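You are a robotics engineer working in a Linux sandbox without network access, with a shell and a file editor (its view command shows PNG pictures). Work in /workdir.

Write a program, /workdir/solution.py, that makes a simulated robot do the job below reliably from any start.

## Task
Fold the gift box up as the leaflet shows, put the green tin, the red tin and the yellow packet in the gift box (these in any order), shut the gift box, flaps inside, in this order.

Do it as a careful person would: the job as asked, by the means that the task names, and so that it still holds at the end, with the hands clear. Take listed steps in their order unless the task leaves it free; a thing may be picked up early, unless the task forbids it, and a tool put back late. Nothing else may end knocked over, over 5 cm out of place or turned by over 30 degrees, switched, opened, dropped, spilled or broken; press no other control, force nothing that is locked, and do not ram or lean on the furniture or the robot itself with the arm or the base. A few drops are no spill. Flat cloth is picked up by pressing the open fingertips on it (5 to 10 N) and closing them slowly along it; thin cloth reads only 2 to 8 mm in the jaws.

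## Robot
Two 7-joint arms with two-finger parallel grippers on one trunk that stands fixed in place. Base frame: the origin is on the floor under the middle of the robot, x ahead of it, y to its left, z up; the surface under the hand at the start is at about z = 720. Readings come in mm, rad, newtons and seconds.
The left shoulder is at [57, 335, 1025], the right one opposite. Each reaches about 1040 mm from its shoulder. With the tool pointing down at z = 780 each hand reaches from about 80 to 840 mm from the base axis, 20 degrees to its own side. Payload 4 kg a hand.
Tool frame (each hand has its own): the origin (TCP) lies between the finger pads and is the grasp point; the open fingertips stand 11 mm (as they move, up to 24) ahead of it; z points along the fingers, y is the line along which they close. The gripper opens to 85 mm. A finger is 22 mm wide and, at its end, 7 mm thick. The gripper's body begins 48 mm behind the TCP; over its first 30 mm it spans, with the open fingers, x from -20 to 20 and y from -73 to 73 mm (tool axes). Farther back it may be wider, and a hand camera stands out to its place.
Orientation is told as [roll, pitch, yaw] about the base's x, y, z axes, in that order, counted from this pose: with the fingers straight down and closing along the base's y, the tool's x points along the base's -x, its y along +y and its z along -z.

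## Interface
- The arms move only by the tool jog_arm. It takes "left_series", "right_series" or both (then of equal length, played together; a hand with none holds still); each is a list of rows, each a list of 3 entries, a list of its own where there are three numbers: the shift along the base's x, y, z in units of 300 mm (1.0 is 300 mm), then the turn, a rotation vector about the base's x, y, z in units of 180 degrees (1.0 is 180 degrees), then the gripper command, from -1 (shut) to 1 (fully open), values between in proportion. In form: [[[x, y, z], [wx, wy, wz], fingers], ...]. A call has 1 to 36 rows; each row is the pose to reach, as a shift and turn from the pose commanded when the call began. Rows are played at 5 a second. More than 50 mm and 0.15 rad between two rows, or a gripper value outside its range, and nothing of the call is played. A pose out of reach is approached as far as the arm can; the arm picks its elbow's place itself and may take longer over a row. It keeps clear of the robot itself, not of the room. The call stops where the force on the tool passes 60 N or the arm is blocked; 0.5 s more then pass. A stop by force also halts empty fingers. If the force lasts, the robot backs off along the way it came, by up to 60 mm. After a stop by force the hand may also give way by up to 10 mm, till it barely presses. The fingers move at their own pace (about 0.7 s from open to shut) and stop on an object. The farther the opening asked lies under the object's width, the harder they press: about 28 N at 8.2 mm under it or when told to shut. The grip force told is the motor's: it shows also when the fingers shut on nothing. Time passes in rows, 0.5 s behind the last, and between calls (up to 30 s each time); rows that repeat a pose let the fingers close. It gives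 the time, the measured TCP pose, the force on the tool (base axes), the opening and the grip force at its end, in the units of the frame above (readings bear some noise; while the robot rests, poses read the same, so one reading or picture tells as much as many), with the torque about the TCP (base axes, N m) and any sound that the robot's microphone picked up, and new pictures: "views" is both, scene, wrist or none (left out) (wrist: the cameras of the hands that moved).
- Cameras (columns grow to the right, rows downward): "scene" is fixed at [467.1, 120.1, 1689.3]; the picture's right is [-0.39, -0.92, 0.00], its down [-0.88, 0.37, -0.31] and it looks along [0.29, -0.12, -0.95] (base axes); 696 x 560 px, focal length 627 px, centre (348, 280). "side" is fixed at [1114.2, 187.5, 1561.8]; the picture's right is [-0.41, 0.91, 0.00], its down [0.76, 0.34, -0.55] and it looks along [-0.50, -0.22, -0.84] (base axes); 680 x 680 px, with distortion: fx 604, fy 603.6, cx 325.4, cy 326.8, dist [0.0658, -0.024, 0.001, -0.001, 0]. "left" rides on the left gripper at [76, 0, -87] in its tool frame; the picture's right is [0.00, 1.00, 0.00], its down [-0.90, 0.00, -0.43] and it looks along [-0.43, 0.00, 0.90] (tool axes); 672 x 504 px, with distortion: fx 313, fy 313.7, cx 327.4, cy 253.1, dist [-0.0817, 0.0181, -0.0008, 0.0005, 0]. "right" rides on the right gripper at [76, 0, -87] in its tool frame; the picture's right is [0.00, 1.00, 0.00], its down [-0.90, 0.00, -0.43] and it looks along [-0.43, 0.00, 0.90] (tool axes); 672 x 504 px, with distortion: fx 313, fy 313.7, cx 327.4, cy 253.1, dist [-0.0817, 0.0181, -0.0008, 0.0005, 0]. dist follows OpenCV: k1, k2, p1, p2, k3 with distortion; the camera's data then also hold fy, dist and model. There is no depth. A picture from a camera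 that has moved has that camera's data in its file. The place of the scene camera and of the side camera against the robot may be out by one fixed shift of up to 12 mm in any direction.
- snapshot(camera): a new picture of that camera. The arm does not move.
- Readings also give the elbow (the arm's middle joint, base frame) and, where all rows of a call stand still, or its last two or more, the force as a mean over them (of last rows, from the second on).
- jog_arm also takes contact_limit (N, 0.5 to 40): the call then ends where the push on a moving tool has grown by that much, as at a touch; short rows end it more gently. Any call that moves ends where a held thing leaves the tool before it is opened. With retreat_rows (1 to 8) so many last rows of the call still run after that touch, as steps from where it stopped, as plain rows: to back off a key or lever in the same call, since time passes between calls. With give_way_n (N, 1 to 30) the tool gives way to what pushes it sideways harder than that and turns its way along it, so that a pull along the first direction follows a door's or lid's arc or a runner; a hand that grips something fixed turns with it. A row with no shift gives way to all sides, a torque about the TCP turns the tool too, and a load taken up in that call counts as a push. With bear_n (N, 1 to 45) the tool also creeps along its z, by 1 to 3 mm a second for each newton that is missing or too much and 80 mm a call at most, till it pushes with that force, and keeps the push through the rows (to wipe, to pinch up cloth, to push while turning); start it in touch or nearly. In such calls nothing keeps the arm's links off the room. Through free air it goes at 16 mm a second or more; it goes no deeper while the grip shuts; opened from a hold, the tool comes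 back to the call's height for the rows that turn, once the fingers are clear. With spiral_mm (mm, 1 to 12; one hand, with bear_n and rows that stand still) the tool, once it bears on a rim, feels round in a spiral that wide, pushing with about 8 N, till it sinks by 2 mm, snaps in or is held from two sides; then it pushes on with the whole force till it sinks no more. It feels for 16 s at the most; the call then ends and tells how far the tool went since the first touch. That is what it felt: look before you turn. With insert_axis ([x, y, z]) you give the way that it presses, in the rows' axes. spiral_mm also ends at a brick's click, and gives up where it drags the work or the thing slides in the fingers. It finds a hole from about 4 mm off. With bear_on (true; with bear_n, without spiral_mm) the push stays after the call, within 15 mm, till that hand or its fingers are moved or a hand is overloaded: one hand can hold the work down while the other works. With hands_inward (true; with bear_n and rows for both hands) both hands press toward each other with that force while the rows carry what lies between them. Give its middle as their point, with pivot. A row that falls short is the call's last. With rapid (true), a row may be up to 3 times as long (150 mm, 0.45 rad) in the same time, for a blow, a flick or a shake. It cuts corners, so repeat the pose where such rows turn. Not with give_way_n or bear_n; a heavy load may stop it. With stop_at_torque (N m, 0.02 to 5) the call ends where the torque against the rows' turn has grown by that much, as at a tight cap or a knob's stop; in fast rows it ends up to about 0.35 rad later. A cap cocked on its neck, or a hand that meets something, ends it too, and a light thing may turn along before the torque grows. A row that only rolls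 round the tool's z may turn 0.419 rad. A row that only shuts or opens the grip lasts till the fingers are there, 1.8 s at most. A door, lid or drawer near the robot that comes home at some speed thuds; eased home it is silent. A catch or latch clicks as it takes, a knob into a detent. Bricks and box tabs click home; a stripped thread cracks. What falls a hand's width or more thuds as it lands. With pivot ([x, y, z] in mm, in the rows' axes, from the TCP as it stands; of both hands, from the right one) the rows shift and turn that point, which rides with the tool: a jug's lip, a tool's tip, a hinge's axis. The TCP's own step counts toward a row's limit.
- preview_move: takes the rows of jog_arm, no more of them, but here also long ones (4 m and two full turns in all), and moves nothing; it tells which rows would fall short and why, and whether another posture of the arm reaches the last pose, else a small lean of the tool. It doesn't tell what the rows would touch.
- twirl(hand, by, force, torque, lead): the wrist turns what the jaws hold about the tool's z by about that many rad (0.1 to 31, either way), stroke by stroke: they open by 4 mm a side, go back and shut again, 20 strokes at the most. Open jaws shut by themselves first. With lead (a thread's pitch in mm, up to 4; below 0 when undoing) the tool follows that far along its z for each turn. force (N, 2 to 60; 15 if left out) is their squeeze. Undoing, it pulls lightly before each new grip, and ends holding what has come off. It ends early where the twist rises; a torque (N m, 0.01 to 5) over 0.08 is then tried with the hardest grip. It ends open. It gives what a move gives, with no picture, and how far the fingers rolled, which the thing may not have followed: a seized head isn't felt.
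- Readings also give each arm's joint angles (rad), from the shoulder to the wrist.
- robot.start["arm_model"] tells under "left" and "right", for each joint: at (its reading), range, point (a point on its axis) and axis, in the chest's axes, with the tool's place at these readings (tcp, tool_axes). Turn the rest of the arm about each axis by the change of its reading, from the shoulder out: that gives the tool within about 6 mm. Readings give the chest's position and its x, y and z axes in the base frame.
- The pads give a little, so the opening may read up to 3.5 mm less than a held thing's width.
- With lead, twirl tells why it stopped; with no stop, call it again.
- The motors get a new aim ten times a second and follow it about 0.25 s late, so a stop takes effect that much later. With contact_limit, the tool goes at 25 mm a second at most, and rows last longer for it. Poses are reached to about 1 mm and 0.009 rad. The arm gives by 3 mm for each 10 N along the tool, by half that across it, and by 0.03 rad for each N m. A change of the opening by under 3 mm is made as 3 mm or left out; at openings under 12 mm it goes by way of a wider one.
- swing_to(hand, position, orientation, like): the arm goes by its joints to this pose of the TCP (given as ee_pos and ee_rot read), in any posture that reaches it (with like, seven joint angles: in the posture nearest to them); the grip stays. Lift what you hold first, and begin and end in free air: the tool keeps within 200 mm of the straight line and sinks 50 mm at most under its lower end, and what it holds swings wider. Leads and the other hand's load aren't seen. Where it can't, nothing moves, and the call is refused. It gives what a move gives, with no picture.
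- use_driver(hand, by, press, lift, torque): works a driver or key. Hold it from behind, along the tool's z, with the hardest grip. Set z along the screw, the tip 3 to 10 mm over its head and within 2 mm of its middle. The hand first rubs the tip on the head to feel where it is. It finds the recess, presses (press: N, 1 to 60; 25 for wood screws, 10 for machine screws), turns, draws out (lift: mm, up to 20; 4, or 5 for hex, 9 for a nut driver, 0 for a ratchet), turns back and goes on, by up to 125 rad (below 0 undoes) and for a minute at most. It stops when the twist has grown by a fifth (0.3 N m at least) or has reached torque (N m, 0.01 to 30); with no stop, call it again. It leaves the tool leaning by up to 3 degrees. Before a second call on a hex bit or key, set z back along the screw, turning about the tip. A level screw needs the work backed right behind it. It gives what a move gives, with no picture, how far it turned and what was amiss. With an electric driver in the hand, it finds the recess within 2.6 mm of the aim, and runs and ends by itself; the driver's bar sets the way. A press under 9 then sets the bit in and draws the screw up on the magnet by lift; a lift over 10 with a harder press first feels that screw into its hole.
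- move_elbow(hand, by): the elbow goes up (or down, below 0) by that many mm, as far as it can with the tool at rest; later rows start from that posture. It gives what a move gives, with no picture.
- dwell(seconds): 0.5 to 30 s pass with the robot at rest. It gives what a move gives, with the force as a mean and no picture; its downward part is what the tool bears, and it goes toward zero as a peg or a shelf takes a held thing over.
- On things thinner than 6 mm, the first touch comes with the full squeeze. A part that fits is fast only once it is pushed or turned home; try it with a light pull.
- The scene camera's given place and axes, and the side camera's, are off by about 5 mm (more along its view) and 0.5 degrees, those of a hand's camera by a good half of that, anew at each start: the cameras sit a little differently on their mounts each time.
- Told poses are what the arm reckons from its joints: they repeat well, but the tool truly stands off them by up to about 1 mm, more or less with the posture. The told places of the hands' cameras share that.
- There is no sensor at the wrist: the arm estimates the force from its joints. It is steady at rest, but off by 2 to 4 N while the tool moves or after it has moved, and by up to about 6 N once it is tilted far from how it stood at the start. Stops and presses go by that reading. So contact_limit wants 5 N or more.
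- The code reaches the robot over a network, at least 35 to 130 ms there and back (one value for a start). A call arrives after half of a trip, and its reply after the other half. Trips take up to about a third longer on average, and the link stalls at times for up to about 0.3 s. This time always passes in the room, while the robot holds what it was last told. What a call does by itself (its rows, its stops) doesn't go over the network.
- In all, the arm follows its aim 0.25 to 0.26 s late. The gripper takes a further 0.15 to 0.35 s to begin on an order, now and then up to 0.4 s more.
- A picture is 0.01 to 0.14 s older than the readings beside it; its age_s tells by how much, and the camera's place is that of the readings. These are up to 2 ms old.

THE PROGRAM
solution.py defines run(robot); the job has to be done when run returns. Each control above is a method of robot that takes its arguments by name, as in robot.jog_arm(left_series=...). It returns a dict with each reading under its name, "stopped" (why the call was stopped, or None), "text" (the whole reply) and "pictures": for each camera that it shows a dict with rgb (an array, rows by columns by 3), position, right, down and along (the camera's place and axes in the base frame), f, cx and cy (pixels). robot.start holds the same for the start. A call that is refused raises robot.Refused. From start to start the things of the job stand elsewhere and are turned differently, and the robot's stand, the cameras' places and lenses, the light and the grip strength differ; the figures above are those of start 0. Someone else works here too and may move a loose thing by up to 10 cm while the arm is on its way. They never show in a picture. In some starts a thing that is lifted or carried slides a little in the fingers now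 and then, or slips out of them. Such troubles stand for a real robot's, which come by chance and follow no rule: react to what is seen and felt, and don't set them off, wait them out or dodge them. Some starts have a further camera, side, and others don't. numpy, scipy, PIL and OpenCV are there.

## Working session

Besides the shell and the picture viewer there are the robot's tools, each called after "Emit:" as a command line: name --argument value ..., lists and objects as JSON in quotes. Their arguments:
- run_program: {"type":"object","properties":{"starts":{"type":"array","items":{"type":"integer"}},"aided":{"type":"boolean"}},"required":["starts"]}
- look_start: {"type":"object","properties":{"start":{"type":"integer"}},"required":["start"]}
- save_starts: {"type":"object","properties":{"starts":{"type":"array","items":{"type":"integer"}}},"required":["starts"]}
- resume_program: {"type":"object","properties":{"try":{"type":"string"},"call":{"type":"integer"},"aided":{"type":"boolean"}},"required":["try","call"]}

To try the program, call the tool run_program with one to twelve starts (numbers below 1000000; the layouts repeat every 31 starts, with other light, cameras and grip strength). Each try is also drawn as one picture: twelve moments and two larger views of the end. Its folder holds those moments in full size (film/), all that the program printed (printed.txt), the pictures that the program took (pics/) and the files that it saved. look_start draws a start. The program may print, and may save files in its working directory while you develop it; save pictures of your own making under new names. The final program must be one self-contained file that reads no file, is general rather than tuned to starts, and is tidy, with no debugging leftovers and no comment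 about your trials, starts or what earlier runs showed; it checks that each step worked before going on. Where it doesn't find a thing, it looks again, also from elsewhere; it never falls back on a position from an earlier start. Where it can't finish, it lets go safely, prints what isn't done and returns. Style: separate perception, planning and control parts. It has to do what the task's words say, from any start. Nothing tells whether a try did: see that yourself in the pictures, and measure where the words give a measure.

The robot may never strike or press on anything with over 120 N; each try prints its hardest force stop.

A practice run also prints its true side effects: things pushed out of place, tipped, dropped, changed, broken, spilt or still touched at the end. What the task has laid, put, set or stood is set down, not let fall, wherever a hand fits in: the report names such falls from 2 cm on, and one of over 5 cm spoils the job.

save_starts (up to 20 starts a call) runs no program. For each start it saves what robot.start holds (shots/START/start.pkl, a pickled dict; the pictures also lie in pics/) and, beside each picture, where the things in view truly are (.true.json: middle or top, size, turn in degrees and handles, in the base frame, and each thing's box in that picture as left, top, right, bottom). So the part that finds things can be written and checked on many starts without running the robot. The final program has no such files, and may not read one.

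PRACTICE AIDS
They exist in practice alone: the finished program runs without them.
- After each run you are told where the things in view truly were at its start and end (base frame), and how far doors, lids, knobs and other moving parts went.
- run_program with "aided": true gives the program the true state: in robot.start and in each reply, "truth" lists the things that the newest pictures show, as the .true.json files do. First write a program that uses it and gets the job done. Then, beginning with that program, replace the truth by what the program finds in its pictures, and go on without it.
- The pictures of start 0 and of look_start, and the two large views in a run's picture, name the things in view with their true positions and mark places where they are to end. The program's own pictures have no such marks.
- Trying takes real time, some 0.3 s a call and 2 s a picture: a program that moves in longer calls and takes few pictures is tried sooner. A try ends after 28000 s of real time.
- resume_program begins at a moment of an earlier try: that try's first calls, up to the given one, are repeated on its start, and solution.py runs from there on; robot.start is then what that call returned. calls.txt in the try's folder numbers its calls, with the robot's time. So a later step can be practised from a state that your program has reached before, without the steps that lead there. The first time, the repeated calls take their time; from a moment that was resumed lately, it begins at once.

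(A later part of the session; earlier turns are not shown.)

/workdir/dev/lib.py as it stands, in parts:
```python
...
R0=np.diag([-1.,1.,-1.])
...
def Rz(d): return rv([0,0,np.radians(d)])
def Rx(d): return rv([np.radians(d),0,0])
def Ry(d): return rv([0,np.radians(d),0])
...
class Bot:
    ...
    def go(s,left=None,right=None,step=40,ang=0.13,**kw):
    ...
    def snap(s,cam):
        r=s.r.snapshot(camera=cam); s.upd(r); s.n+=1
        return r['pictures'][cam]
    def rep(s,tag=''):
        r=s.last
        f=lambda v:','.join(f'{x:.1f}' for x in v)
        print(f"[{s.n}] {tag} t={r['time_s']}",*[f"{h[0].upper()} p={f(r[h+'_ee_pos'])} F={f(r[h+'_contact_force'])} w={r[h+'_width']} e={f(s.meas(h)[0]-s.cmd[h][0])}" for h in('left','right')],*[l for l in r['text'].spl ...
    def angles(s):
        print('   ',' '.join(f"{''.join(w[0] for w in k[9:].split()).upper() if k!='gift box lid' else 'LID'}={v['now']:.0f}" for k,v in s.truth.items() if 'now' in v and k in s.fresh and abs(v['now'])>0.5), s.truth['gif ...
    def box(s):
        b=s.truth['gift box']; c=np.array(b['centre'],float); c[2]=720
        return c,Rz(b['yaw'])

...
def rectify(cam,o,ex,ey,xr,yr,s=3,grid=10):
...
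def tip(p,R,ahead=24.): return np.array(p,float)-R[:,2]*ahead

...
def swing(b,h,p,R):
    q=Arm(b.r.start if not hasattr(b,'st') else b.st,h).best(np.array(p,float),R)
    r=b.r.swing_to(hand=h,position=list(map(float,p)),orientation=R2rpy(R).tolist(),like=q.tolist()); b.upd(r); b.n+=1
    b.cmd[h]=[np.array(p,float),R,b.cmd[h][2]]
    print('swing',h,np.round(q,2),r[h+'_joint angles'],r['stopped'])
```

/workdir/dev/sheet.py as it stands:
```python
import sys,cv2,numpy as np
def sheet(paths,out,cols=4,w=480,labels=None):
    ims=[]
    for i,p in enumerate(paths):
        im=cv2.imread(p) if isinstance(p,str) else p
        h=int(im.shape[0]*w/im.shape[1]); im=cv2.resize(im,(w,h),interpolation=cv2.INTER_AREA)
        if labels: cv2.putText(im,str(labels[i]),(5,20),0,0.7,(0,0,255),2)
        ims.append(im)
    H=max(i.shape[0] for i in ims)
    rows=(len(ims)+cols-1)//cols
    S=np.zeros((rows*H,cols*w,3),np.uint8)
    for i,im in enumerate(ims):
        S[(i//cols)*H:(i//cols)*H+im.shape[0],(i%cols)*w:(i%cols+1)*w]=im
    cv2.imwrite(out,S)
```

Emit:
run_program --starts '[26]' --aided true

```text
start 26: the program ran to its end; ended at 60 s after 21 calls; force stops 0; side effects: gift box is still touched; picture: runs/009_start26/film.png
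truly, at the start (base frame, mm): gift box middle [486.0, -71.0, 721.0], turned 175.0 degrees; green tin middle [678.0, 298.0, 735.0], turned -55.0 degrees; gift box inside top [486.0, -72.0, 723.0], turned 175.0 degrees; red tin middle [600.0, 244.0, 735.0], turned -55.0 degrees; yellow packet middle [518.0, 187.0, 735.0], turned -55.0 degrees; narrow parts board middle [596.0, 241.0, 723.0], turned -55.0 degrees; gift box left side middle [599.0, -81.0, 721.0], turned to -0.0 degrees (shut 90.0, open 0.0); gift box back wall middle [477.0, -174.0, 721.0], turned to -0.0 degrees (shut 90.0, open 0.0); gift box left back ear middle [590.0, -183.0, 721.0], turned to 0.0 degrees (shut 90.0, open 0.0); gift box front wall middle [496.0, 32.0, 721.0], turned to -0.0 degrees (shut 90.0, open 0.0); gift box inner wall middle [501.0, 91.0, 721.0], turned to -0.0 degrees (shut 90.0, open 0.0); gift box left front ear middle [608.0, 21.0, 721.0], turned to -0.0 degrees (shut 90.0, open 0.0); gift box right side middle [374.0, -60.0, 721.0], turned to -0.0 degrees (shut 90.0, open 0.0); gift box lid middle [468.0, -271.0, 721.0], turned to 0.0 degrees (shut 90.0, open 0.0); gift box right back ear middle [365.0, -162.0, 721.0], turned to 0.0 degrees (shut 90.0, open 0.0); gift box left lid wing middle [569.0, -284.0, 721.0], turned to 0.0 degrees (shut 90.0, open 0.0)
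truly, at the end (base frame, mm): gift box middle [494.0, -73.0, 721.0], turned 176.0 degrees; green tin middle [678.0, 298.0, 735.0], turned -55.0 degrees; gift box inside top [494.0, -75.0, 723.0], turned 176.0 degrees; red tin middle [600.0, 244.0, 735.0], turned -55.0 degrees; yellow packet middle [518.0, 187.0, 735.0], turned -55.0 degrees; gift box front wall middle [502.0, 30.0, 722.0], turned to 0.0 degrees (shut 90.0, open 0.0); gift box right side middle [381.0, -65.0, 721.0], turned to 0.0 degrees (shut 90.0, open 0.0); gift box left side middle [607.0, -82.0, 722.0], turned to 0.0 degrees (shut 90.0, open 0.0); gift box left front ear middle [614.0, 20.0, 722.0], turned to 0.0 degrees (shut 90.0, open 0.0); gift box wall top middle [504.0, 59.0, 722.0], turned to -0.0 degrees (shut 90.0, open 0.0); gift box right back ear middle [373.0, -167.0, 722.0], turned to 0.0 degrees (shut 90.0, open 0.0); gift box inner wall middle [506.0, 89.0, 722.0], turned to -0.0 degrees (shut 90.0, open 0.0); gift box right front ear middle [389.0, 37.0, 722.0], turned to 0.0 degrees (shut 90.0, open 0.0); gift box back wall middle [486.0, -176.0, 721.0], turned to 0.0 degrees (shut 90.0, open 0.0); gift box left back ear middle [599.0, -184.0, 722.0], turned to 0.0 degrees (shut 90.0, open 0.0); gift box right lid wing middle [376.0, -270.0, 722.0], turned to 0.0 degrees (shut 90.0, open 0.0)
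truly, parts that move: gift box left side turns from 90 (shut) to 0 (open) degrees: -0 at the start, -0 to -0 on the way, 0 at the end; gift box back wall turns from 90 (shut) to 0 (open) degrees: -0 at the start, -0 to -0 on the way, 0 at the end; gift box left back ear turns from 90 (shut) to 0 (open) degrees: 0 at the start, 0 to 0 on the way, 0 at the end; gift box front wall turns from 90 (shut) to 0 (open) degrees: -0 at the start, -0 to -0 on the way, 0 at the end; gift box inner wall turns from 90 (shut) to 0 (open) degrees: -0 at the start, -0 to -0 on the way, -0 at the end; gift box left front ear turns from 90 (shut) to 0 (open) degrees: -0 at the start, -0 to -0 on the way, 0 at the end; gift box right side turns from 90 (shut) to 0 (open) degrees: -0 at the start, -0 to 12.8 on the way, 0 at the end; gift box lid turns from 90 (shut) to 0 (open) degrees: 0 at the start, 0 to 0 on the way, 0 at the end
swing left [-0.04  0.67 -0.63  1.42  0.15  1.06 -0.44] [-0.01, 0.653, -0.578, 1.421, 0.106, 1.056, -0.412] None
[3] press t=12.8 L p=530.0,-28.9,745.3 F=-9.0,9.4,26.7 w=0.0 e=0.1,-0.4,16.1 R p=330.0,-77.8,754.0 F=-1.0,2.3,0.1 w=0.0 e=0.2,-0.4,0.0
[5] u=146 t=15.7 L p=531.4,-29.8,745.5 F=-4.9,5.2,25.8 w=0.0 e=1.5,-1.3,16.3 R p=336.6,-78.6,743.7 F=-5.3,1.9,0.4 w=0.0 e=-2.2,-0.4,-0.1
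[6] u=142 t=17.0 L p=533.0,-30.2,745.5 F=-1.6,4.1,25.3 w=0.0 e=3.1,-1.7,16.3 R p=338.7,-79.5,743.9 F=-9.0,0.0,0.4 w=0.0 e=-4.1,-1.0,0.1
[7] u=138 t=18.6 L p=534.7,-30.4,745.2 F=0.0,3.3,24.6 w=0.0 e=4.8,-1.9,16.0 R p=340.7,-80.0,743.9 F=-11.9,-0.7,1.8 w=0.0 e=-6.1,-1.1,0.1
[8] arc 4 t=19.5 L p=535.3,-30.4,745.4 F=1.0,3.5,23.9 w=0.0 e=5.4,-1.9,16.2 R p=341.5,-80.4,744.5 F=-11.0,-0.3,-1.2 w=0.0 e=-5.4,-1.5,-2.3
    RS=1 [493.0, -73.0, 721.0] 175.0 0
[9] arc 10 t=20.7 L p=535.6,-30.5,745.4 F=1.0,3.4,23.6 w=0.0 e=5.7,-2.0,16.2 R p=342.2,-80.7,749.3 F=-11.8,-1.0,-1.2 w=0.0 e=-5.4,-1.7,-1.9
    RS=6 [493.0, -73.0, 721.0] 175.0 0
[10] arc 20 t=22.2 L p=536.2,-30.5,745.3 F=1.6,3.1,23.3 w=0.0 e=6.3,-2.0,16.1 R p=344.0,-81.5,756.1 F=-10.4,-1.8,-2.4 w=0.0 e=-6.0,-2.3,-2.3
    RS=13 [494.0, -73.0, 721.0] 176.0 0
[11] arc 30 t=23.8 L p=536.4,-30.6,745.3 F=1.5,3.1,23.5 w=0.0 e=6.5,-2.1,16.1 R p=350.5,-78.7,765.3 F=-1.0,-0.6,-1.6 w=0.0 e=0.9,0.4,0.2
     [494.0, -73.0, 721.0] 176.0 0
[12] arc 60 t=27.4 L p=536.4,-30.6,745.3 F=1.7,3.0,23.3 w=0.0 e=6.5,-2.1,16.1 R p=361.2,-79.7,780.8 F=-0.2,1.5,0.6 w=0.0 e=0.6,0.4,0.1
     [494.0, -73.0, 721.0] 176.0 0
     [494.0, -73.0, 721.0] 176.0 0
[14] 99.0 t=30.7 L p=536.4,-30.6,745.3 F=1.4,3.3,23.6 w=0.0 e=6.5,-2.1,16.1 R p=386.1,-82.5,774.2 F=0.9,0.4,-0.7 w=0.0 e=0.5,-0.2,0.2
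     [494.0, -73.0, 721.0] 176.0 0
     [494.0, -73.0, 721.0] 176.0 0
[16] 82.5 t=34.1 L p=536.4,-30.6,745.3 F=1.7,3.2,23.4 w=0.0 e=6.5,-2.1,16.1 R p=402.8,-83.4,774.0 F=-0.6,-0.2,-1.2 w=0.0 e=0.7,0.3,0.0
     [494.0, -73.0, 721.0] 176.0 0
     [494.0, -73.0, 721.0] 176.0 0
[18] 62.5 t=38.1 L p=536.4,-30.6,745.3 F=1.6,3.2,23.4 w=0.0 e=6.5,-2.1,16.1 R p=422.3,-85.6,774.2 F=-2.4,1.6,-1.4 w=0.0 e=0.3,-0.1,0.2
     [494.0, -73.0, 721.0] 176.0 0
     [494.0, -73.0, 721.0] 176.0 0
     [494.0, -73.0, 721.0] 176.0 0
```

```bash
cd /workdir; cat > solution.py <<'E'
import sys,os; sys.path.insert(0,'/workdir/dev')
from lib import *
def run(robot):
    b=Bot(robot)
    c,B=b.box()
    W=lambda u,v,z: c+B@np.array([u,v,z],float)
    Y=B@Rz(180)
    RL=Y@Rx(-15)@Rz(180)@R0
    RR=Y@R0
    swing(b,'left',tip(W(-40,-155,200),RL),RL); b.go(left=[(tip(W(-40,-40,150),RL),RL,0),(tip(W(-40,-40,12),RL),RL,0)],right=[(tip(W(155,20,150),RR),RR,0),(tip(W(155,20,10),RR),RR,0)])
    b.go(left=[(tip(W(-40,-40,-14),RL),RL,0)]*3,step=5); b.rep('press')
    b.go(right=[(tip(W(155,20,-.2),RR),RR,0)]*2)
    b.go(right=[(tip(W(136,20,-.2),RR),RR,0)]*3,step=2); b.rep('pre')
    def arc(a,r=53.3): 
        pre=7*np.clip((65-a)/20,0,1)
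        a=np.radians(a); return tip(W(86.5-7.5+11+(r-pre)*np.cos(a),20,-.2+(r-pre)*np.sin(a)),RR),RR,0
    for a0,a1 in((0,21),(21,33),(33,45)):
        b.go(right=[arc(a) for a in range(a0+3,a1+1,3)],views='scene'); b.rep(f'arc {a1}'); b.angles()
    b.go(right=[(tip(W(165,20,20),RR),RR,0),(tip(W(165,20,1),RR),RR,0)],views='scene'); b.angles()
    for u,z in ((79+11+25,5),(79+11+1.5,25),(79+11-10,30),(79+11-25,25),(79+11-35,15)):
        b.go(right=[(tip(W(125,20,2),RR),RR,0),(tip(W(u,20,z),RR),RR,0)],step=10,views='scene'); b.rep(u); b.angles()
        b.go(right=[(tip(W(165,20,z),RR),RR,0)],views='scene'); b.angles()
    robot.dwell(seconds=20); b.snap('scene'); b.angles()
E
```

```text
(no output)
```

Emit:
run_program --starts '[26]' --aided true

```text
start 26: the program ran to its end; ended at 62 s after 21 calls; force stops 0; side effects: gift box is still touched; picture: runs/010_start26/film.png
truly, at the start (base frame, mm): gift box middle [486.0, -71.0, 721.0], turned 175.0 degrees; green tin middle [678.0, 298.0, 735.0], turned -55.0 degrees; gift box inside top [486.0, -72.0, 723.0], turned 175.0 degrees; red tin middle [600.0, 244.0, 735.0], turned -55.0 degrees; yellow packet middle [518.0, 187.0, 735.0], turned -55.0 degrees; narrow parts board middle [596.0, 241.0, 723.0], turned -55.0 degrees; gift box left side middle [599.0, -81.0, 721.0], turned to -0.0 degrees (shut 90.0, open 0.0); gift box back wall middle [477.0, -174.0, 721.0], turned to -0.0 degrees (shut 90.0, open 0.0); gift box left back ear middle [590.0, -183.0, 721.0], turned to 0.0 degrees (shut 90.0, open 0.0); gift box front wall middle [496.0, 32.0, 721.0], turned to -0.0 degrees (shut 90.0, open 0.0); gift box inner wall middle [501.0, 91.0, 721.0], turned to -0.0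 degrees (shut 90.0, open 0.0); gift box left front ear middle [608.0, 21.0, 721.0], turned to -0.0 degrees (shut 90.0, open 0.0); gift box right side middle [374.0, -60.0, 721.0], turned to -0.0 degrees (shut 90.0, open 0.0); gift box lid middle [468.0, -271.0, 721.0], turned to 0.0 degrees (shut 90.0, open 0.0); gift box right back ear middle [365.0, -162.0, 721.0], turned to 0.0 degrees (shut 90.0, open 0.0); gift box left lid wing middle [569.0, -284.0, 721.0], turned to 0.0 degrees (shut 90.0, open 0.0)
truly, at the end (base frame, mm): gift box middle [512.0, -75.0, 721.0], turned -180.0 degrees; green tin middle [678.0, 298.0, 735.0], turned -55.0 degrees; gift box inside top [512.0, -77.0, 723.0], turned -180.0 degrees; red tin middle [600.0, 244.0, 735.0], turned -55.0 degrees; yellow packet middle [518.0, 187.0, 735.0], turned -55.0 degrees; gift box front wall middle [512.0, 28.0, 722.0], turned to 0.1 degrees (shut 90.0, open 0.0); gift box right side middle [399.0, -76.0, 721.0], turned to 0.0 degrees (shut 90.0, open 0.0); gift box wall top middle [512.0, 58.0, 722.0], turned to -0.0 degrees (shut 90.0, open 0.0); gift box left side middle [625.0, -75.0, 722.0], turned to 0.2 degrees (shut 90.0, open 0.0); gift box left front ear middle [625.0, 27.0, 722.0], turned to 0.0 degrees (shut 90.0, open 0.0); gift box inner wall middle [512.0, 87.0, 722.0], turned to -0.0 degrees (shut 90.0, open 0.0); gift box right back ear middle [399.0, -178.0, 722.0], turned to 0.2 degrees (shut 90.0, open 0.0); gift box right front ear middle [399.0, 27.0, 722.0], turned to 0.1 degrees (shut 90.0, open 0.0); gift box back wall middle [512.0, -179.0, 721.0], turned to 0.0 degrees (shut 90.0, open 0.0); gift box left back ear middle [625.0, -178.0, 722.0], turned to 0.1 degrees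 (shut 90.0, open 0.0); gift box right lid wing middle [410.0, -280.0, 722.0], turned to 0.0 degrees (shut 90.0, open 0.0)
truly, parts that move: gift box left side turns from 90 (shut) to 0 (open) degrees: -0 at the start, -0 to 0.2 on the way, 0.2 at the end; gift box back wall turns from 90 (shut) to 0 (open) degrees: -0 at the start, -0 to -0 on the way, 0 at the end; gift box left back ear turns from 90 (shut) to 0 (open) degrees: 0 at the start, 0 to 0.1 on the way, 0.1 at the end; gift box front wall turns from 90 (shut) to 0 (open) degrees: -0 at the start, -0 to 0.1 on the way, 0.1 at the end; gift box inner wall turns from 90 (shut) to 0 (open) degrees: -0 at the start, -0 to -0 on the way, -0 at the end; gift box left front ear turns from 90 (shut) to 0 (open) degrees: -0 at the start, -0 to -0 on the way, 0 at the end; gift box right side turns from 90 (shut) to 0 (open) degrees: -0 at the start, -0 to 14.9 on the way, 0 at the end; gift box lid turns from 90 (shut) to 0 (open) degrees: 0 at the start, 0 to 0 on the way, 0 at the end
swing left [-0.04  0.67 -0.63  1.42  0.15  1.06 -0.44] [-0.019, 0.66, -0.597, 1.417, 0.122, 1.061, -0.422] None
[3] press t=12.0 L p=530.3,-28.5,745.2 F=-6.4,7.6,26.2 w=0.0 e=0.4,-0.0,16.0 R p=329.2,-77.5,753.9 F=-0.3,2.6,0.8 w=0.0 e=-0.6,-0.1,-0.1
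[5] pre t=15.9 L p=535.7,-30.3,745.5 F=3.2,5.4,23.4 w=0.0 e=5.8,-1.8,16.3 R p=341.1,-80.7,743.7 F=-11.6,0.1,4.1 w=0.0 e=-7.7,-1.6,-0.1
[6] arc 21 t=17.8 L p=536.7,-30.5,745.6 F=4.4,4.0,23.8 w=0.0 e=6.8,-2.0,16.4 R p=344.5,-81.7,758.0 F=-9.5,-1.5,-2.1 w=0.0 e=-7.0,-2.4,-2.4
    RS=15 [494.0, -73.0, 721.0] 176.0 0
[7] arc 33 t=19.2 L p=537.0,-30.7,745.6 F=3.7,3.9,23.5 w=0.0 e=7.1,-2.2,16.4 R p=355.9,-79.9,769.4 F=-1.2,-0.3,-0.4 w=0.0 e=-0.0,-0.2,0.4
     [494.0, -74.0, 721.0] 176.0 0
[8] arc 45 t=20.6 L p=537.0,-30.7,745.6 F=3.8,3.9,23.5 w=0.0 e=7.1,-2.2,16.4 R p=361.9,-80.1,777.1 F=-3.0,-0.4,0.3 w=0.0 e=-0.1,0.1,0.6
     [494.0, -74.0, 721.0] 176.0 0
     [494.0, -74.0, 721.0] 176.0 0
[10] 115 t=23.7 L p=540.4,-29.2,745.5 F=8.2,2.5,21.2 w=0.0 e=10.5,-0.7,16.3 R p=359.5,-84.0,746.6 F=-15.6,-2.8,-1.1 w=0.0 e=-10.2,-3.1,-2.4
    RS=1 [510.0, -74.0, 721.0] 179.0 0
    RS=1 [510.0, -74.0, 721.0] 179.0 0
[12] 91.5 t=27.2 L p=540.5,-30.1,745.7 F=7.1,2.7,21.4 w=0.0 e=10.6,-1.6,16.5 R p=393.3,-82.7,769.2 F=-0.7,1.5,0.4 w=0.0 e=0.2,0.2,0.2
     [513.0, -75.0, 721.0] -180.0 0
     [513.0, -75.0, 721.0] -180.0 0
[14] 80 t=31.1 L p=540.3,-30.2,745.7 F=7.0,3.0,21.8 w=0.0 e=10.4,-1.7,16.5 R p=405.1,-83.6,773.8 F=0.3,1.7,-0.3 w=0.0 e=0.5,0.4,-0.2
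     [513.0, -75.0, 721.0] -180.0 0
     [513.0, -75.0, 721.0] -180.0 0
[16] 65 t=35.3 L p=540.1,-30.2,745.7 F=6.4,3.1,22.4 w=0.0 e=10.2,-1.7,16.5 R p=419.6,-85.3,768.8 F=-0.7,-0.7,0.9 w=0.0 e=0.1,-0.0,-0.2
     [513.0, -75.0, 721.0] -180.0 0
     [513.0, -75.0, 721.0] -180.0 0
[18] 55 t=39.6 L p=539.8,-30.1,745.5 F=6.4,3.0,21.9 w=0.0 e=9.9,-1.6,16.3 R p=429.6,-85.9,759.9 F=-0.2,0.3,1.5 w=0.0 e=0.1,0.2,0.9
     [513.0, -75.0, 721.0] -180.0 0
     [513.0, -75.0, 721.0] -180.0 0
     [512.0, -75.0, 721.0] -180.0 0
```

```bash
cd /workdir; cat >> dev/lib.py <<'E'
def ahead(w): return 24-56.85+np.sqrt(3266-(w/2-5.8)**2)
def at(p,R,local): return np.array(p,float)-R@np.array(local,float)
E
cat > solution.py <<'E'
import sys,os; sys.path.insert(0,'/workdir/dev')
from lib import *
def run(robot):
    b=Bot(robot)
    c,B=b.box()
    W=lambda u,v,z: c+B@np.array([u,v,z],float)
    Y=B@Rz(180)
    RL=Y@Rx(-15)@Rz(180)@R0
    w=40
    A=[-11,w/2+3,ahead(w)]   # finger on +y (robot left); leading face is tool -x
    def P(u,z,yaw,roll,pitch=0):
        R=Y@Ry(-pitch)@Rz(-yaw)@Rx(roll)@R0
        return at(W(u,0,z),R,A),R,w
    swing(b,'left',tip(W(-40,-155,200),RL),RL); b.go(left=[(tip(W(-50,-40,150),RL),RL,0),(tip(W(-50,-40,12),RL),RL,0)],right=[P(146,150,8,0),P(146,10,8,0)])
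    b.go(left=[(tip(W(-50,-40,-14),RL),RL,0)]*3,step=5); b.rep('press')
    b.go(right=[P(146,-.2,8,0)]*2)
    b.go(right=[P(127,-.2,8,0)]*3,step=2); b.rep('pre')
    b.go(right=[P(127,49*np.sin(np.radians(r))+r*0.15,8,r) for r in (2,4,6,8,10)],views='scene'); b.rep('roll'); b.angles()
    b.go(right=[P(127,10,y,10) for y in (6,4,2,0,-2)],views='scene'); b.rep('yaw'); b.angles()
    def arc(a,r=53.3): 
        pre=6*np.clip((75-a)/20,0,1); k=np.clip((a-10)/30,0,1)
        a=np.radians(a); return P(86.5-7+(r-pre)*np.cos(a),1.5+(r-pre)*np.sin(a)-10*k,-2*(1-k),10*(1-k),15*k)
    for a0,a1 in((12,21),(21,33),(33,45)):
        b.go(right=[arc(a) for a in range(a0+3,a1+1,3)],views='scene'); b.rep(f'arc {a1}'); b.angles()
    b.go(right=[P(150,20,0,0,15),P(150,1,0,0)],views='scene'); b.angles()
    for u,z in ((79+20,20),(79+1.5,30),(79-10,30),(79-25,25),(79-35,15)):
        b.go(right=[P(130,4,0,0,10),P(u,z,0,0)],step=10,views='scene'); b.rep(u); b.angles()
        b.go(right=[P(150,z,0,0)],views='scene'); b.angles()
    robot.dwell(seconds=20); b.snap('scene'); b.angles()
E
```

```text
(no output)
```

Emit:
run_program --starts '[26]' --aided true

```text
start 26: the program ran to its end; ended at 65 s after 23 calls; force stops 0; side effects: gift box is still touched; picture: runs/011_start26/film.png
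truly, at the start (base frame, mm): gift box middle [486.0, -71.0, 721.0], turned 175.0 degrees; green tin middle [678.0, 298.0, 735.0], turned -55.0 degrees; gift box inside top [486.0, -72.0, 723.0], turned 175.0 degrees; red tin middle [600.0, 244.0, 735.0], turned -55.0 degrees; yellow packet middle [518.0, 187.0, 735.0], turned -55.0 degrees; narrow parts board middle [596.0, 241.0, 723.0], turned -55.0 degrees; gift box left side middle [599.0, -81.0, 721.0], turned to -0.0 degrees (shut 90.0, open 0.0); gift box back wall middle [477.0, -174.0, 721.0], turned to -0.0 degrees (shut 90.0, open 0.0); gift box left back ear middle [590.0, -183.0, 721.0], turned to 0.0 degrees (shut 90.0, open 0.0); gift box front wall middle [496.0, 32.0, 721.0], turned to -0.0 degrees (shut 90.0, open 0.0); gift box inner wall middle [501.0, 91.0, 721.0], turned to -0.0 degrees (shut 90.0, open 0.0); gift box left front ear middle [608.0, 21.0, 721.0], turned to -0.0 degrees (shut 90.0, open 0.0); gift box right side middle [374.0, -60.0, 721.0], turned to -0.0 degrees (shut 90.0, open 0.0); gift box lid middle [468.0, -271.0, 721.0], turned to 0.0 degrees (shut 90.0, open 0.0); gift box right back ear middle [365.0, -162.0, 721.0], turned to 0.0 degrees (shut 90.0, open 0.0); gift box left lid wing middle [569.0, -284.0, 721.0], turned to 0.0 degrees (shut 90.0, open 0.0)
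truly, at the end (base frame, mm): gift box middle [559.0, -78.0, 721.0], turned -169.0 degrees; green tin middle [678.0, 298.0, 735.0], turned -55.0 degrees; gift box inside top [559.0, -79.0, 723.0], turned -169.0 degrees; red tin middle [600.0, 244.0, 735.0], turned -55.0 degrees; yellow packet middle [518.0, 187.0, 735.0], turned -55.0 degrees; gift box front wall middle [539.0, 24.0, 722.0], turned to 0.2 degrees (shut 90.0, open 0.0); gift box wall top middle [533.0, 53.0, 722.0], turned to -0.0 degrees (shut 90.0, open 0.0); gift box inner wall middle [527.0, 82.0, 722.0], turned to -0.0 degrees (shut 90.0, open 0.0); gift box right side middle [448.0, -99.0, 726.0], turned to 10.7 degrees (shut 90.0, open 0.0); gift box left side middle [670.0, -56.0, 722.0], turned to 0.5 degrees (shut 90.0, open 0.0); gift box right front ear middle [428.0, 1.0, 726.0], turned to 0.0 degrees (shut 90.0, open 0.0); gift box left front ear middle [650.0, 45.0, 722.0], turned to 0.3 degrees (shut 90.0, open 0.0); gift box back wall middle [578.0, -179.0, 722.0], turned to 0.1 degrees (shut 90.0, open 0.0); gift box right back ear middle [468.0, -200.0, 726.0], turned to 0.0 degrees (shut 90.0, open 0.0); gift box left back ear middle [689.0, -156.0, 722.0], turned to 0.4 degrees (shut 90.0, open 0.0); gift box lid middle [597.0, -275.0, 722.0], turned to -0.2 degrees (shut 90.0, open 0.0)
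truly, parts that move: gift box left side turns from 90 (shut) to 0 (open) degrees: -0 at the start, -0 to 0.5 on the way, 0.5 at the end; gift box back wall turns from 90 (shut) to 0 (open) degrees: -0 at the start, -0 to 0.2 on the way, 0.1 at the end; gift box left back ear turns from 90 (shut) to 0 (open) degrees: 0 at the start, 0 to 0.4 on the way, 0.4 at the end; gift box front wall turns from 90 (shut) to 0 (open) degrees: -0 at the start, -0 to 0.2 on the way, 0.2 at the end; gift box inner wall turns from 90 (shut) to 0 (open) degrees: -0 at the start, -0 to -0 on the way, -0 at the end; gift box left front ear turns from 90 (shut) to 0 (open) degrees: -0 at the start, -0 to 0.3 on the way, 0.3 at the end; gift box right side turns from 90 (shut) to 0 (open) degrees: -0 at the start, -0 to 31 on the way, 10.7 at the end; gift box lid turns from 90 (shut) to 0 (open) degrees: 0 at the start, -0.3 to 0 on the way, -0.2 at the end
swing left [-0.04  0.67 -0.63  1.42  0.15  1.06 -0.44] [-0.01, 0.653, -0.578, 1.421, 0.106, 1.056, -0.412] None
[3] press t=12.4 L p=540.2,-29.4,745.3 F=-8.2,8.2,27.6 w=0.0 e=0.4,-0.1,16.1 R p=324.1,-78.9,753.0 F=0.1,2.5,1.3 w=39.6 e=-0.6,-0.7,0.5
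[5] pre t=16.4 L p=544.4,-31.1,745.6 F=-0.4,2.8,23.1 w=0.0 e=4.6,-1.8,16.4 R p=337.4,-80.1,742.6 F=-9.2,1.4,2.4 w=39.6 e=-6.2,-0.2,0.3
[6] roll t=18.1 L p=545.0,-31.5,745.4 F=0.4,2.9,22.2 w=0.0 e=5.2,-2.2,16.2 R p=338.3,-84.0,747.1 F=-5.5,0.9,-1.0 w=39.6 e=-4.5,-0.7,-1.1
    RS=8 [492.0, -74.0, 721.0] 175.0 0
[7] yaw t=19.6 L p=545.6,-31.7,745.4 F=0.9,2.1,21.7 w=0.0 e=5.8,-2.4,16.2 R p=342.0,-87.6,746.3 F=-9.8,-1.5,0.8 w=40.5 e=-5.1,-1.7,-1.9
    RS=8 [493.0, -74.0, 721.0] 176.0 0
[8] arc 21 t=20.8 L p=546.3,-32.1,745.4 F=1.8,1.7,21.5 w=0.0 e=6.5,-2.8,16.2 R p=342.5,-87.2,751.1 F=-10.7,-1.8,-1.0 w=40.0 e=-5.8,-2.6,-2.4
    RS=15 [494.0, -75.0, 721.0] 176.0 0
[9] arc 33 t=22.4 L p=547.2,-32.0,745.3 F=3.4,1.7,20.8 w=0.0 e=7.4,-2.7,16.1 R p=343.9,-85.2,757.0 F=-10.8,-2.0,-0.7 w=40.0 e=-6.5,-2.0,-1.6
    RS=22 [495.0, -75.0, 721.0] 176.0 0
[10] arc 45 t=23.7 L p=548.1,-31.9,745.5 F=4.6,1.3,19.9 w=0.0 e=8.3,-2.6,16.3 R p=347.7,-83.0,763.8 F=-13.8,-0.5,1.3 w=40.7 e=-7.4,-0.4,-0.0
    RS=31 [496.0, -75.0, 721.0] 176.0 0
    RS=10 [497.0, -75.0, 721.0] 177.0 0
[12] 99 t=26.9 L p=550.6,-30.9,745.5 F=8.6,2.7,19.5 w=0.0 e=10.8,-1.6,16.3 R p=363.9,-85.4,762.4 F=-18.2,0.1,6.3 w=40.5 e=-10.5,-1.1,-0.1
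    RS=27 [509.0, -76.0, 721.0] 179.0 0
    RS=10 [509.0, -76.0, 721.0] 179.0 0
[14] 80.5 t=30.4 L p=550.4,-31.0,745.4 F=7.6,3.4,20.5 w=0.0 e=10.6,-1.7,16.2 R p=392.6,-86.0,772.5 F=1.5,-0.7,-0.2 w=39.6 e=-0.2,-0.1,-0.0
    RS=10 [509.0, -76.0, 721.0] 179.0 0
    RS=10 [509.0, -76.0, 721.0] 179.0 0
[16] 69 t=34.3 L p=550.2,-30.7,745.3 F=7.4,2.5,20.7 w=0.0 e=10.4,-1.4,16.1 R p=404.1,-86.9,773.3 F=-0.4,-0.4,-1.2 w=39.6 e=-0.2,0.0,0.8
    RS=11 [515.0, -77.0, 721.0] -179.0 0
    RS=11 [515.0, -77.0, 721.0] -179.0 0
[18] 54 t=38.6 L p=549.4,-30.7,745.6 F=6.1,1.8,20.1 w=0.0 e=9.6,-1.4,16.4 R p=418.9,-87.6,767.6 F=-0.8,-1.2,0.2 w=40.5 e=-0.3,0.6,0.1
    RS=10 [544.0, -78.0, 721.0] -172.0 0
    RS=10 [544.0, -78.0, 721.0] -172.0 0
[20] 44 t=43.0 L p=550.8,-30.8,745.5 F=6.8,1.6,19.6 w=0.0 e=11.0,-1.5,16.3 R p=429.1,-89.3,758.1 F=0.2,0.7,-0.9 w=39.6 e=-0.1,-0.2,0.6
    RS=11 [559.0, -77.0, 721.0] -169.0 0
    RS=11 [559.0, -77.0, 721.0] -169.0 0
    RS=11 [559.0, -78.0, 721.0] -169.0 0
```

```bash
cd /workdir
python3 - <<'E'
import sys,pickle; sys.path.insert(0,'/workdir/dev')
from lib import *
from sheet import sheet
ims=[]
for i in range(31):
    s=pickle.load(open(f'/workdir/shots/{i}/start.pkl','rb'))
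    im=rectify(s['pictures']['scene'],[0,0,720],[0,-1,0],[-1,0,0],(-450,700),(-1050,-250),s=0.33,grid=0)
    for x in (400,500,600,700,800): cv2.line(im,(0,int((1050-x)*.33)),(999,int((1050-x)*.33)),(255,255,0),1)
    cv2.line(im,(int(450*.33),0),(int(450*.33),999),(255,255,0),1)
    ims.append(im)
sheet(ims,'/workdir/dev/a.png',cols=5,w=380,labels=list(range(31)))
E
```

```text
(no output)
```

View /workdir/dev/a.png

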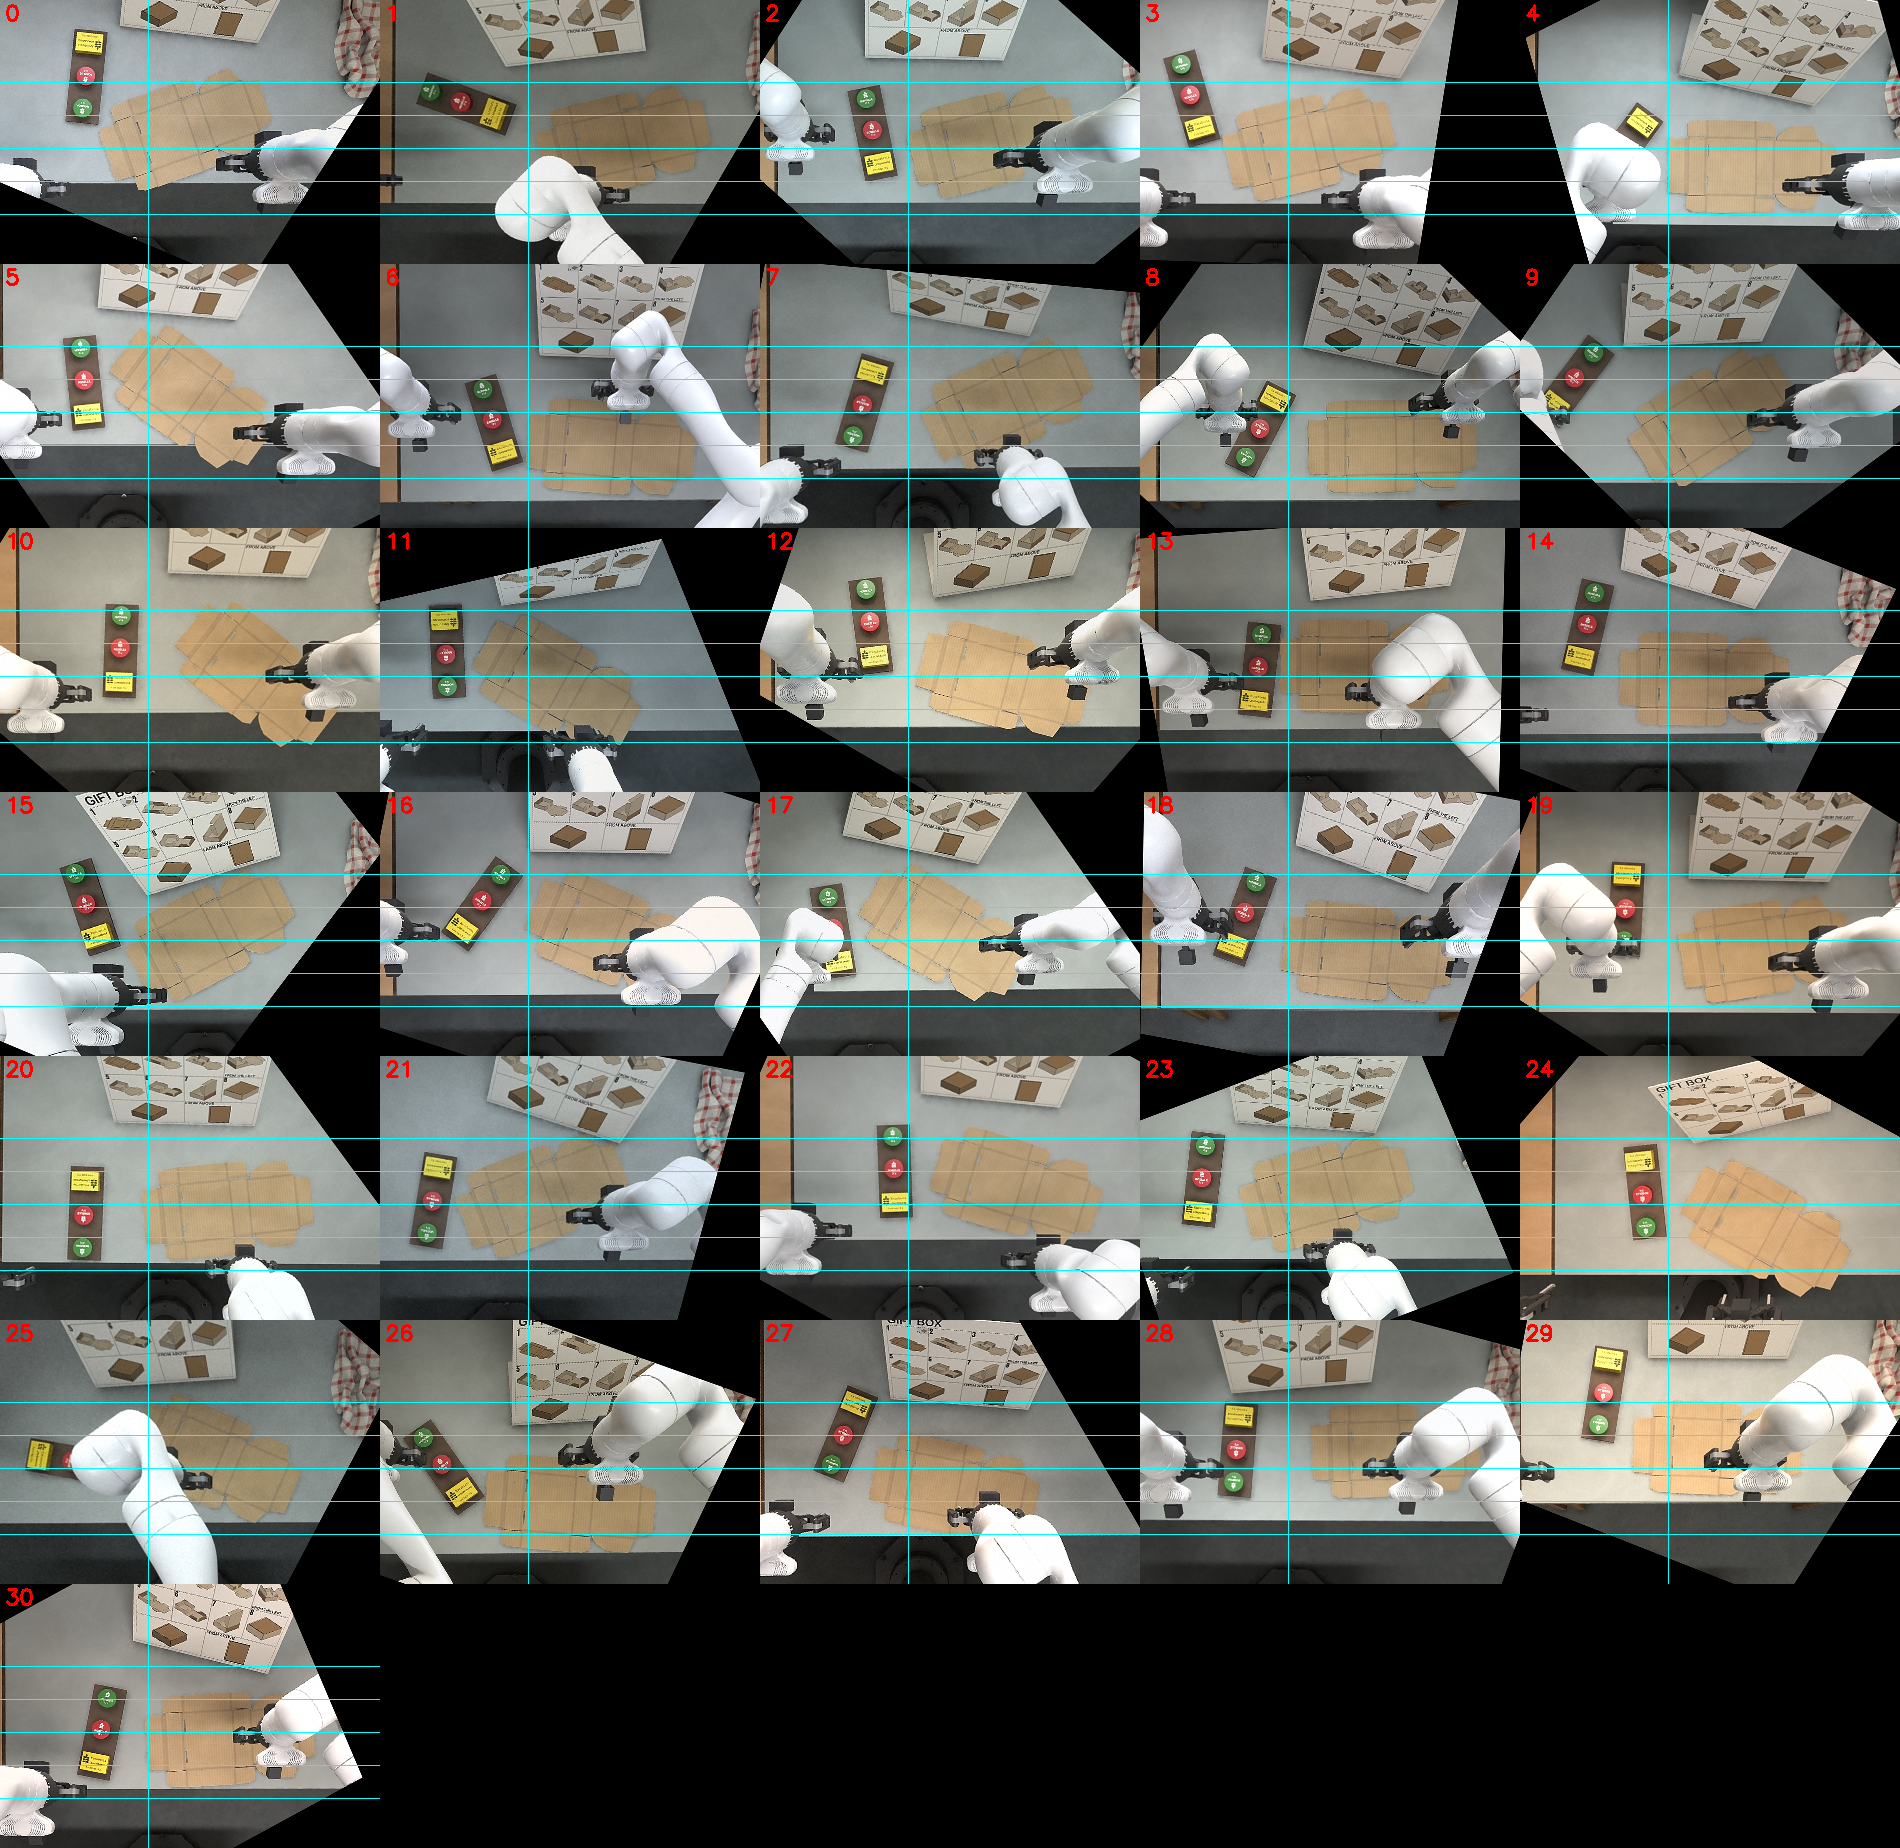

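```bash
cd /workdir
cat > solution.py <<'E'
import sys,os; sys.path.insert(0,'/workdir/dev')
from lib import *
def run(robot):
    b=Bot(robot)
    c,B=b.box()
    W=lambda u,v,z: c+B@np.array([u,v,z],float)
    Y=B@Rz(180)
    RR=Y@Rz(-90)@R0
    swing(b,'right',tip(W(0,50,200),RR),RR)
    b.go(right=[(tip(W(0,50,12),RR,11),RR,85)])
    b.go(right=[(tip(W(0,50,-2),RR,11),RR,85)]*3,step=4,views='scene'); b.rep('press'); b.angles()
    b.go(right=[(tip(W(-40,50,-2),RR,11),RR,85)]*3,step=4,views='scene'); b.rep('drag'); b.angles()
    b.go(right=[(tip(W(-40,50,-2),RR,11),Rz(10)@RR,85)]*3,ang=.03,views='scene'); b.rep('turn'); b.angles()
    b.go(right=[(tip(W(80,150,150),RR,11),RR,85)],views='scene'); b.angles()
    c,B=b.box();Y=B@Rz(180)
    RL=Y@Rx(-20)@Rz(180)@R0
    w=85; A=[0,42.5,11]
    def P(u,z,pitch):
        R=Y@Ry(-pitch)@Rz(-90)@R0
        a=np.array(A,float)
        if (R@a)@B[:,0]<0: a[1]*=-1
        return at(W(u,35,z),R,a),R,w
    swing(b,'left',tip(W(-40,-155,200),RL),RL); b.go(left=[(tip(W(-60,-55,150),RL),RL,0),(tip(W(-60,-55,12),RL),RL,0)],right=[P(146,150,4),P(146,10,4)])
    b.go(left=[(tip(W(-60,-55,-14),RL),RL,0)]*3,step=5); b.rep('press')
    b.go(right=[P(146,.2,4)]*2)
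    b.go(right=[P(127,.2,4)]*3,step=2); b.rep('pre')
    def arc(a,r=53.3): 
        pre=6; k=a*0.5+4
        a=np.radians(a); return P(86.5-7+(r-pre)*np.cos(a),.2+(r-pre)*np.sin(a),k)
    for a0,a1 in((0,21),(21,33),(33,45)):
        b.go(right=[arc(a) for a in range(a0+3,a1+1,3)],views='scene'); b.rep(f'arc {a1}'); b.angles()
    b.go(right=[P(150,30,20)],views='scene'); b.angles()
E
```

```text
(no output)
```

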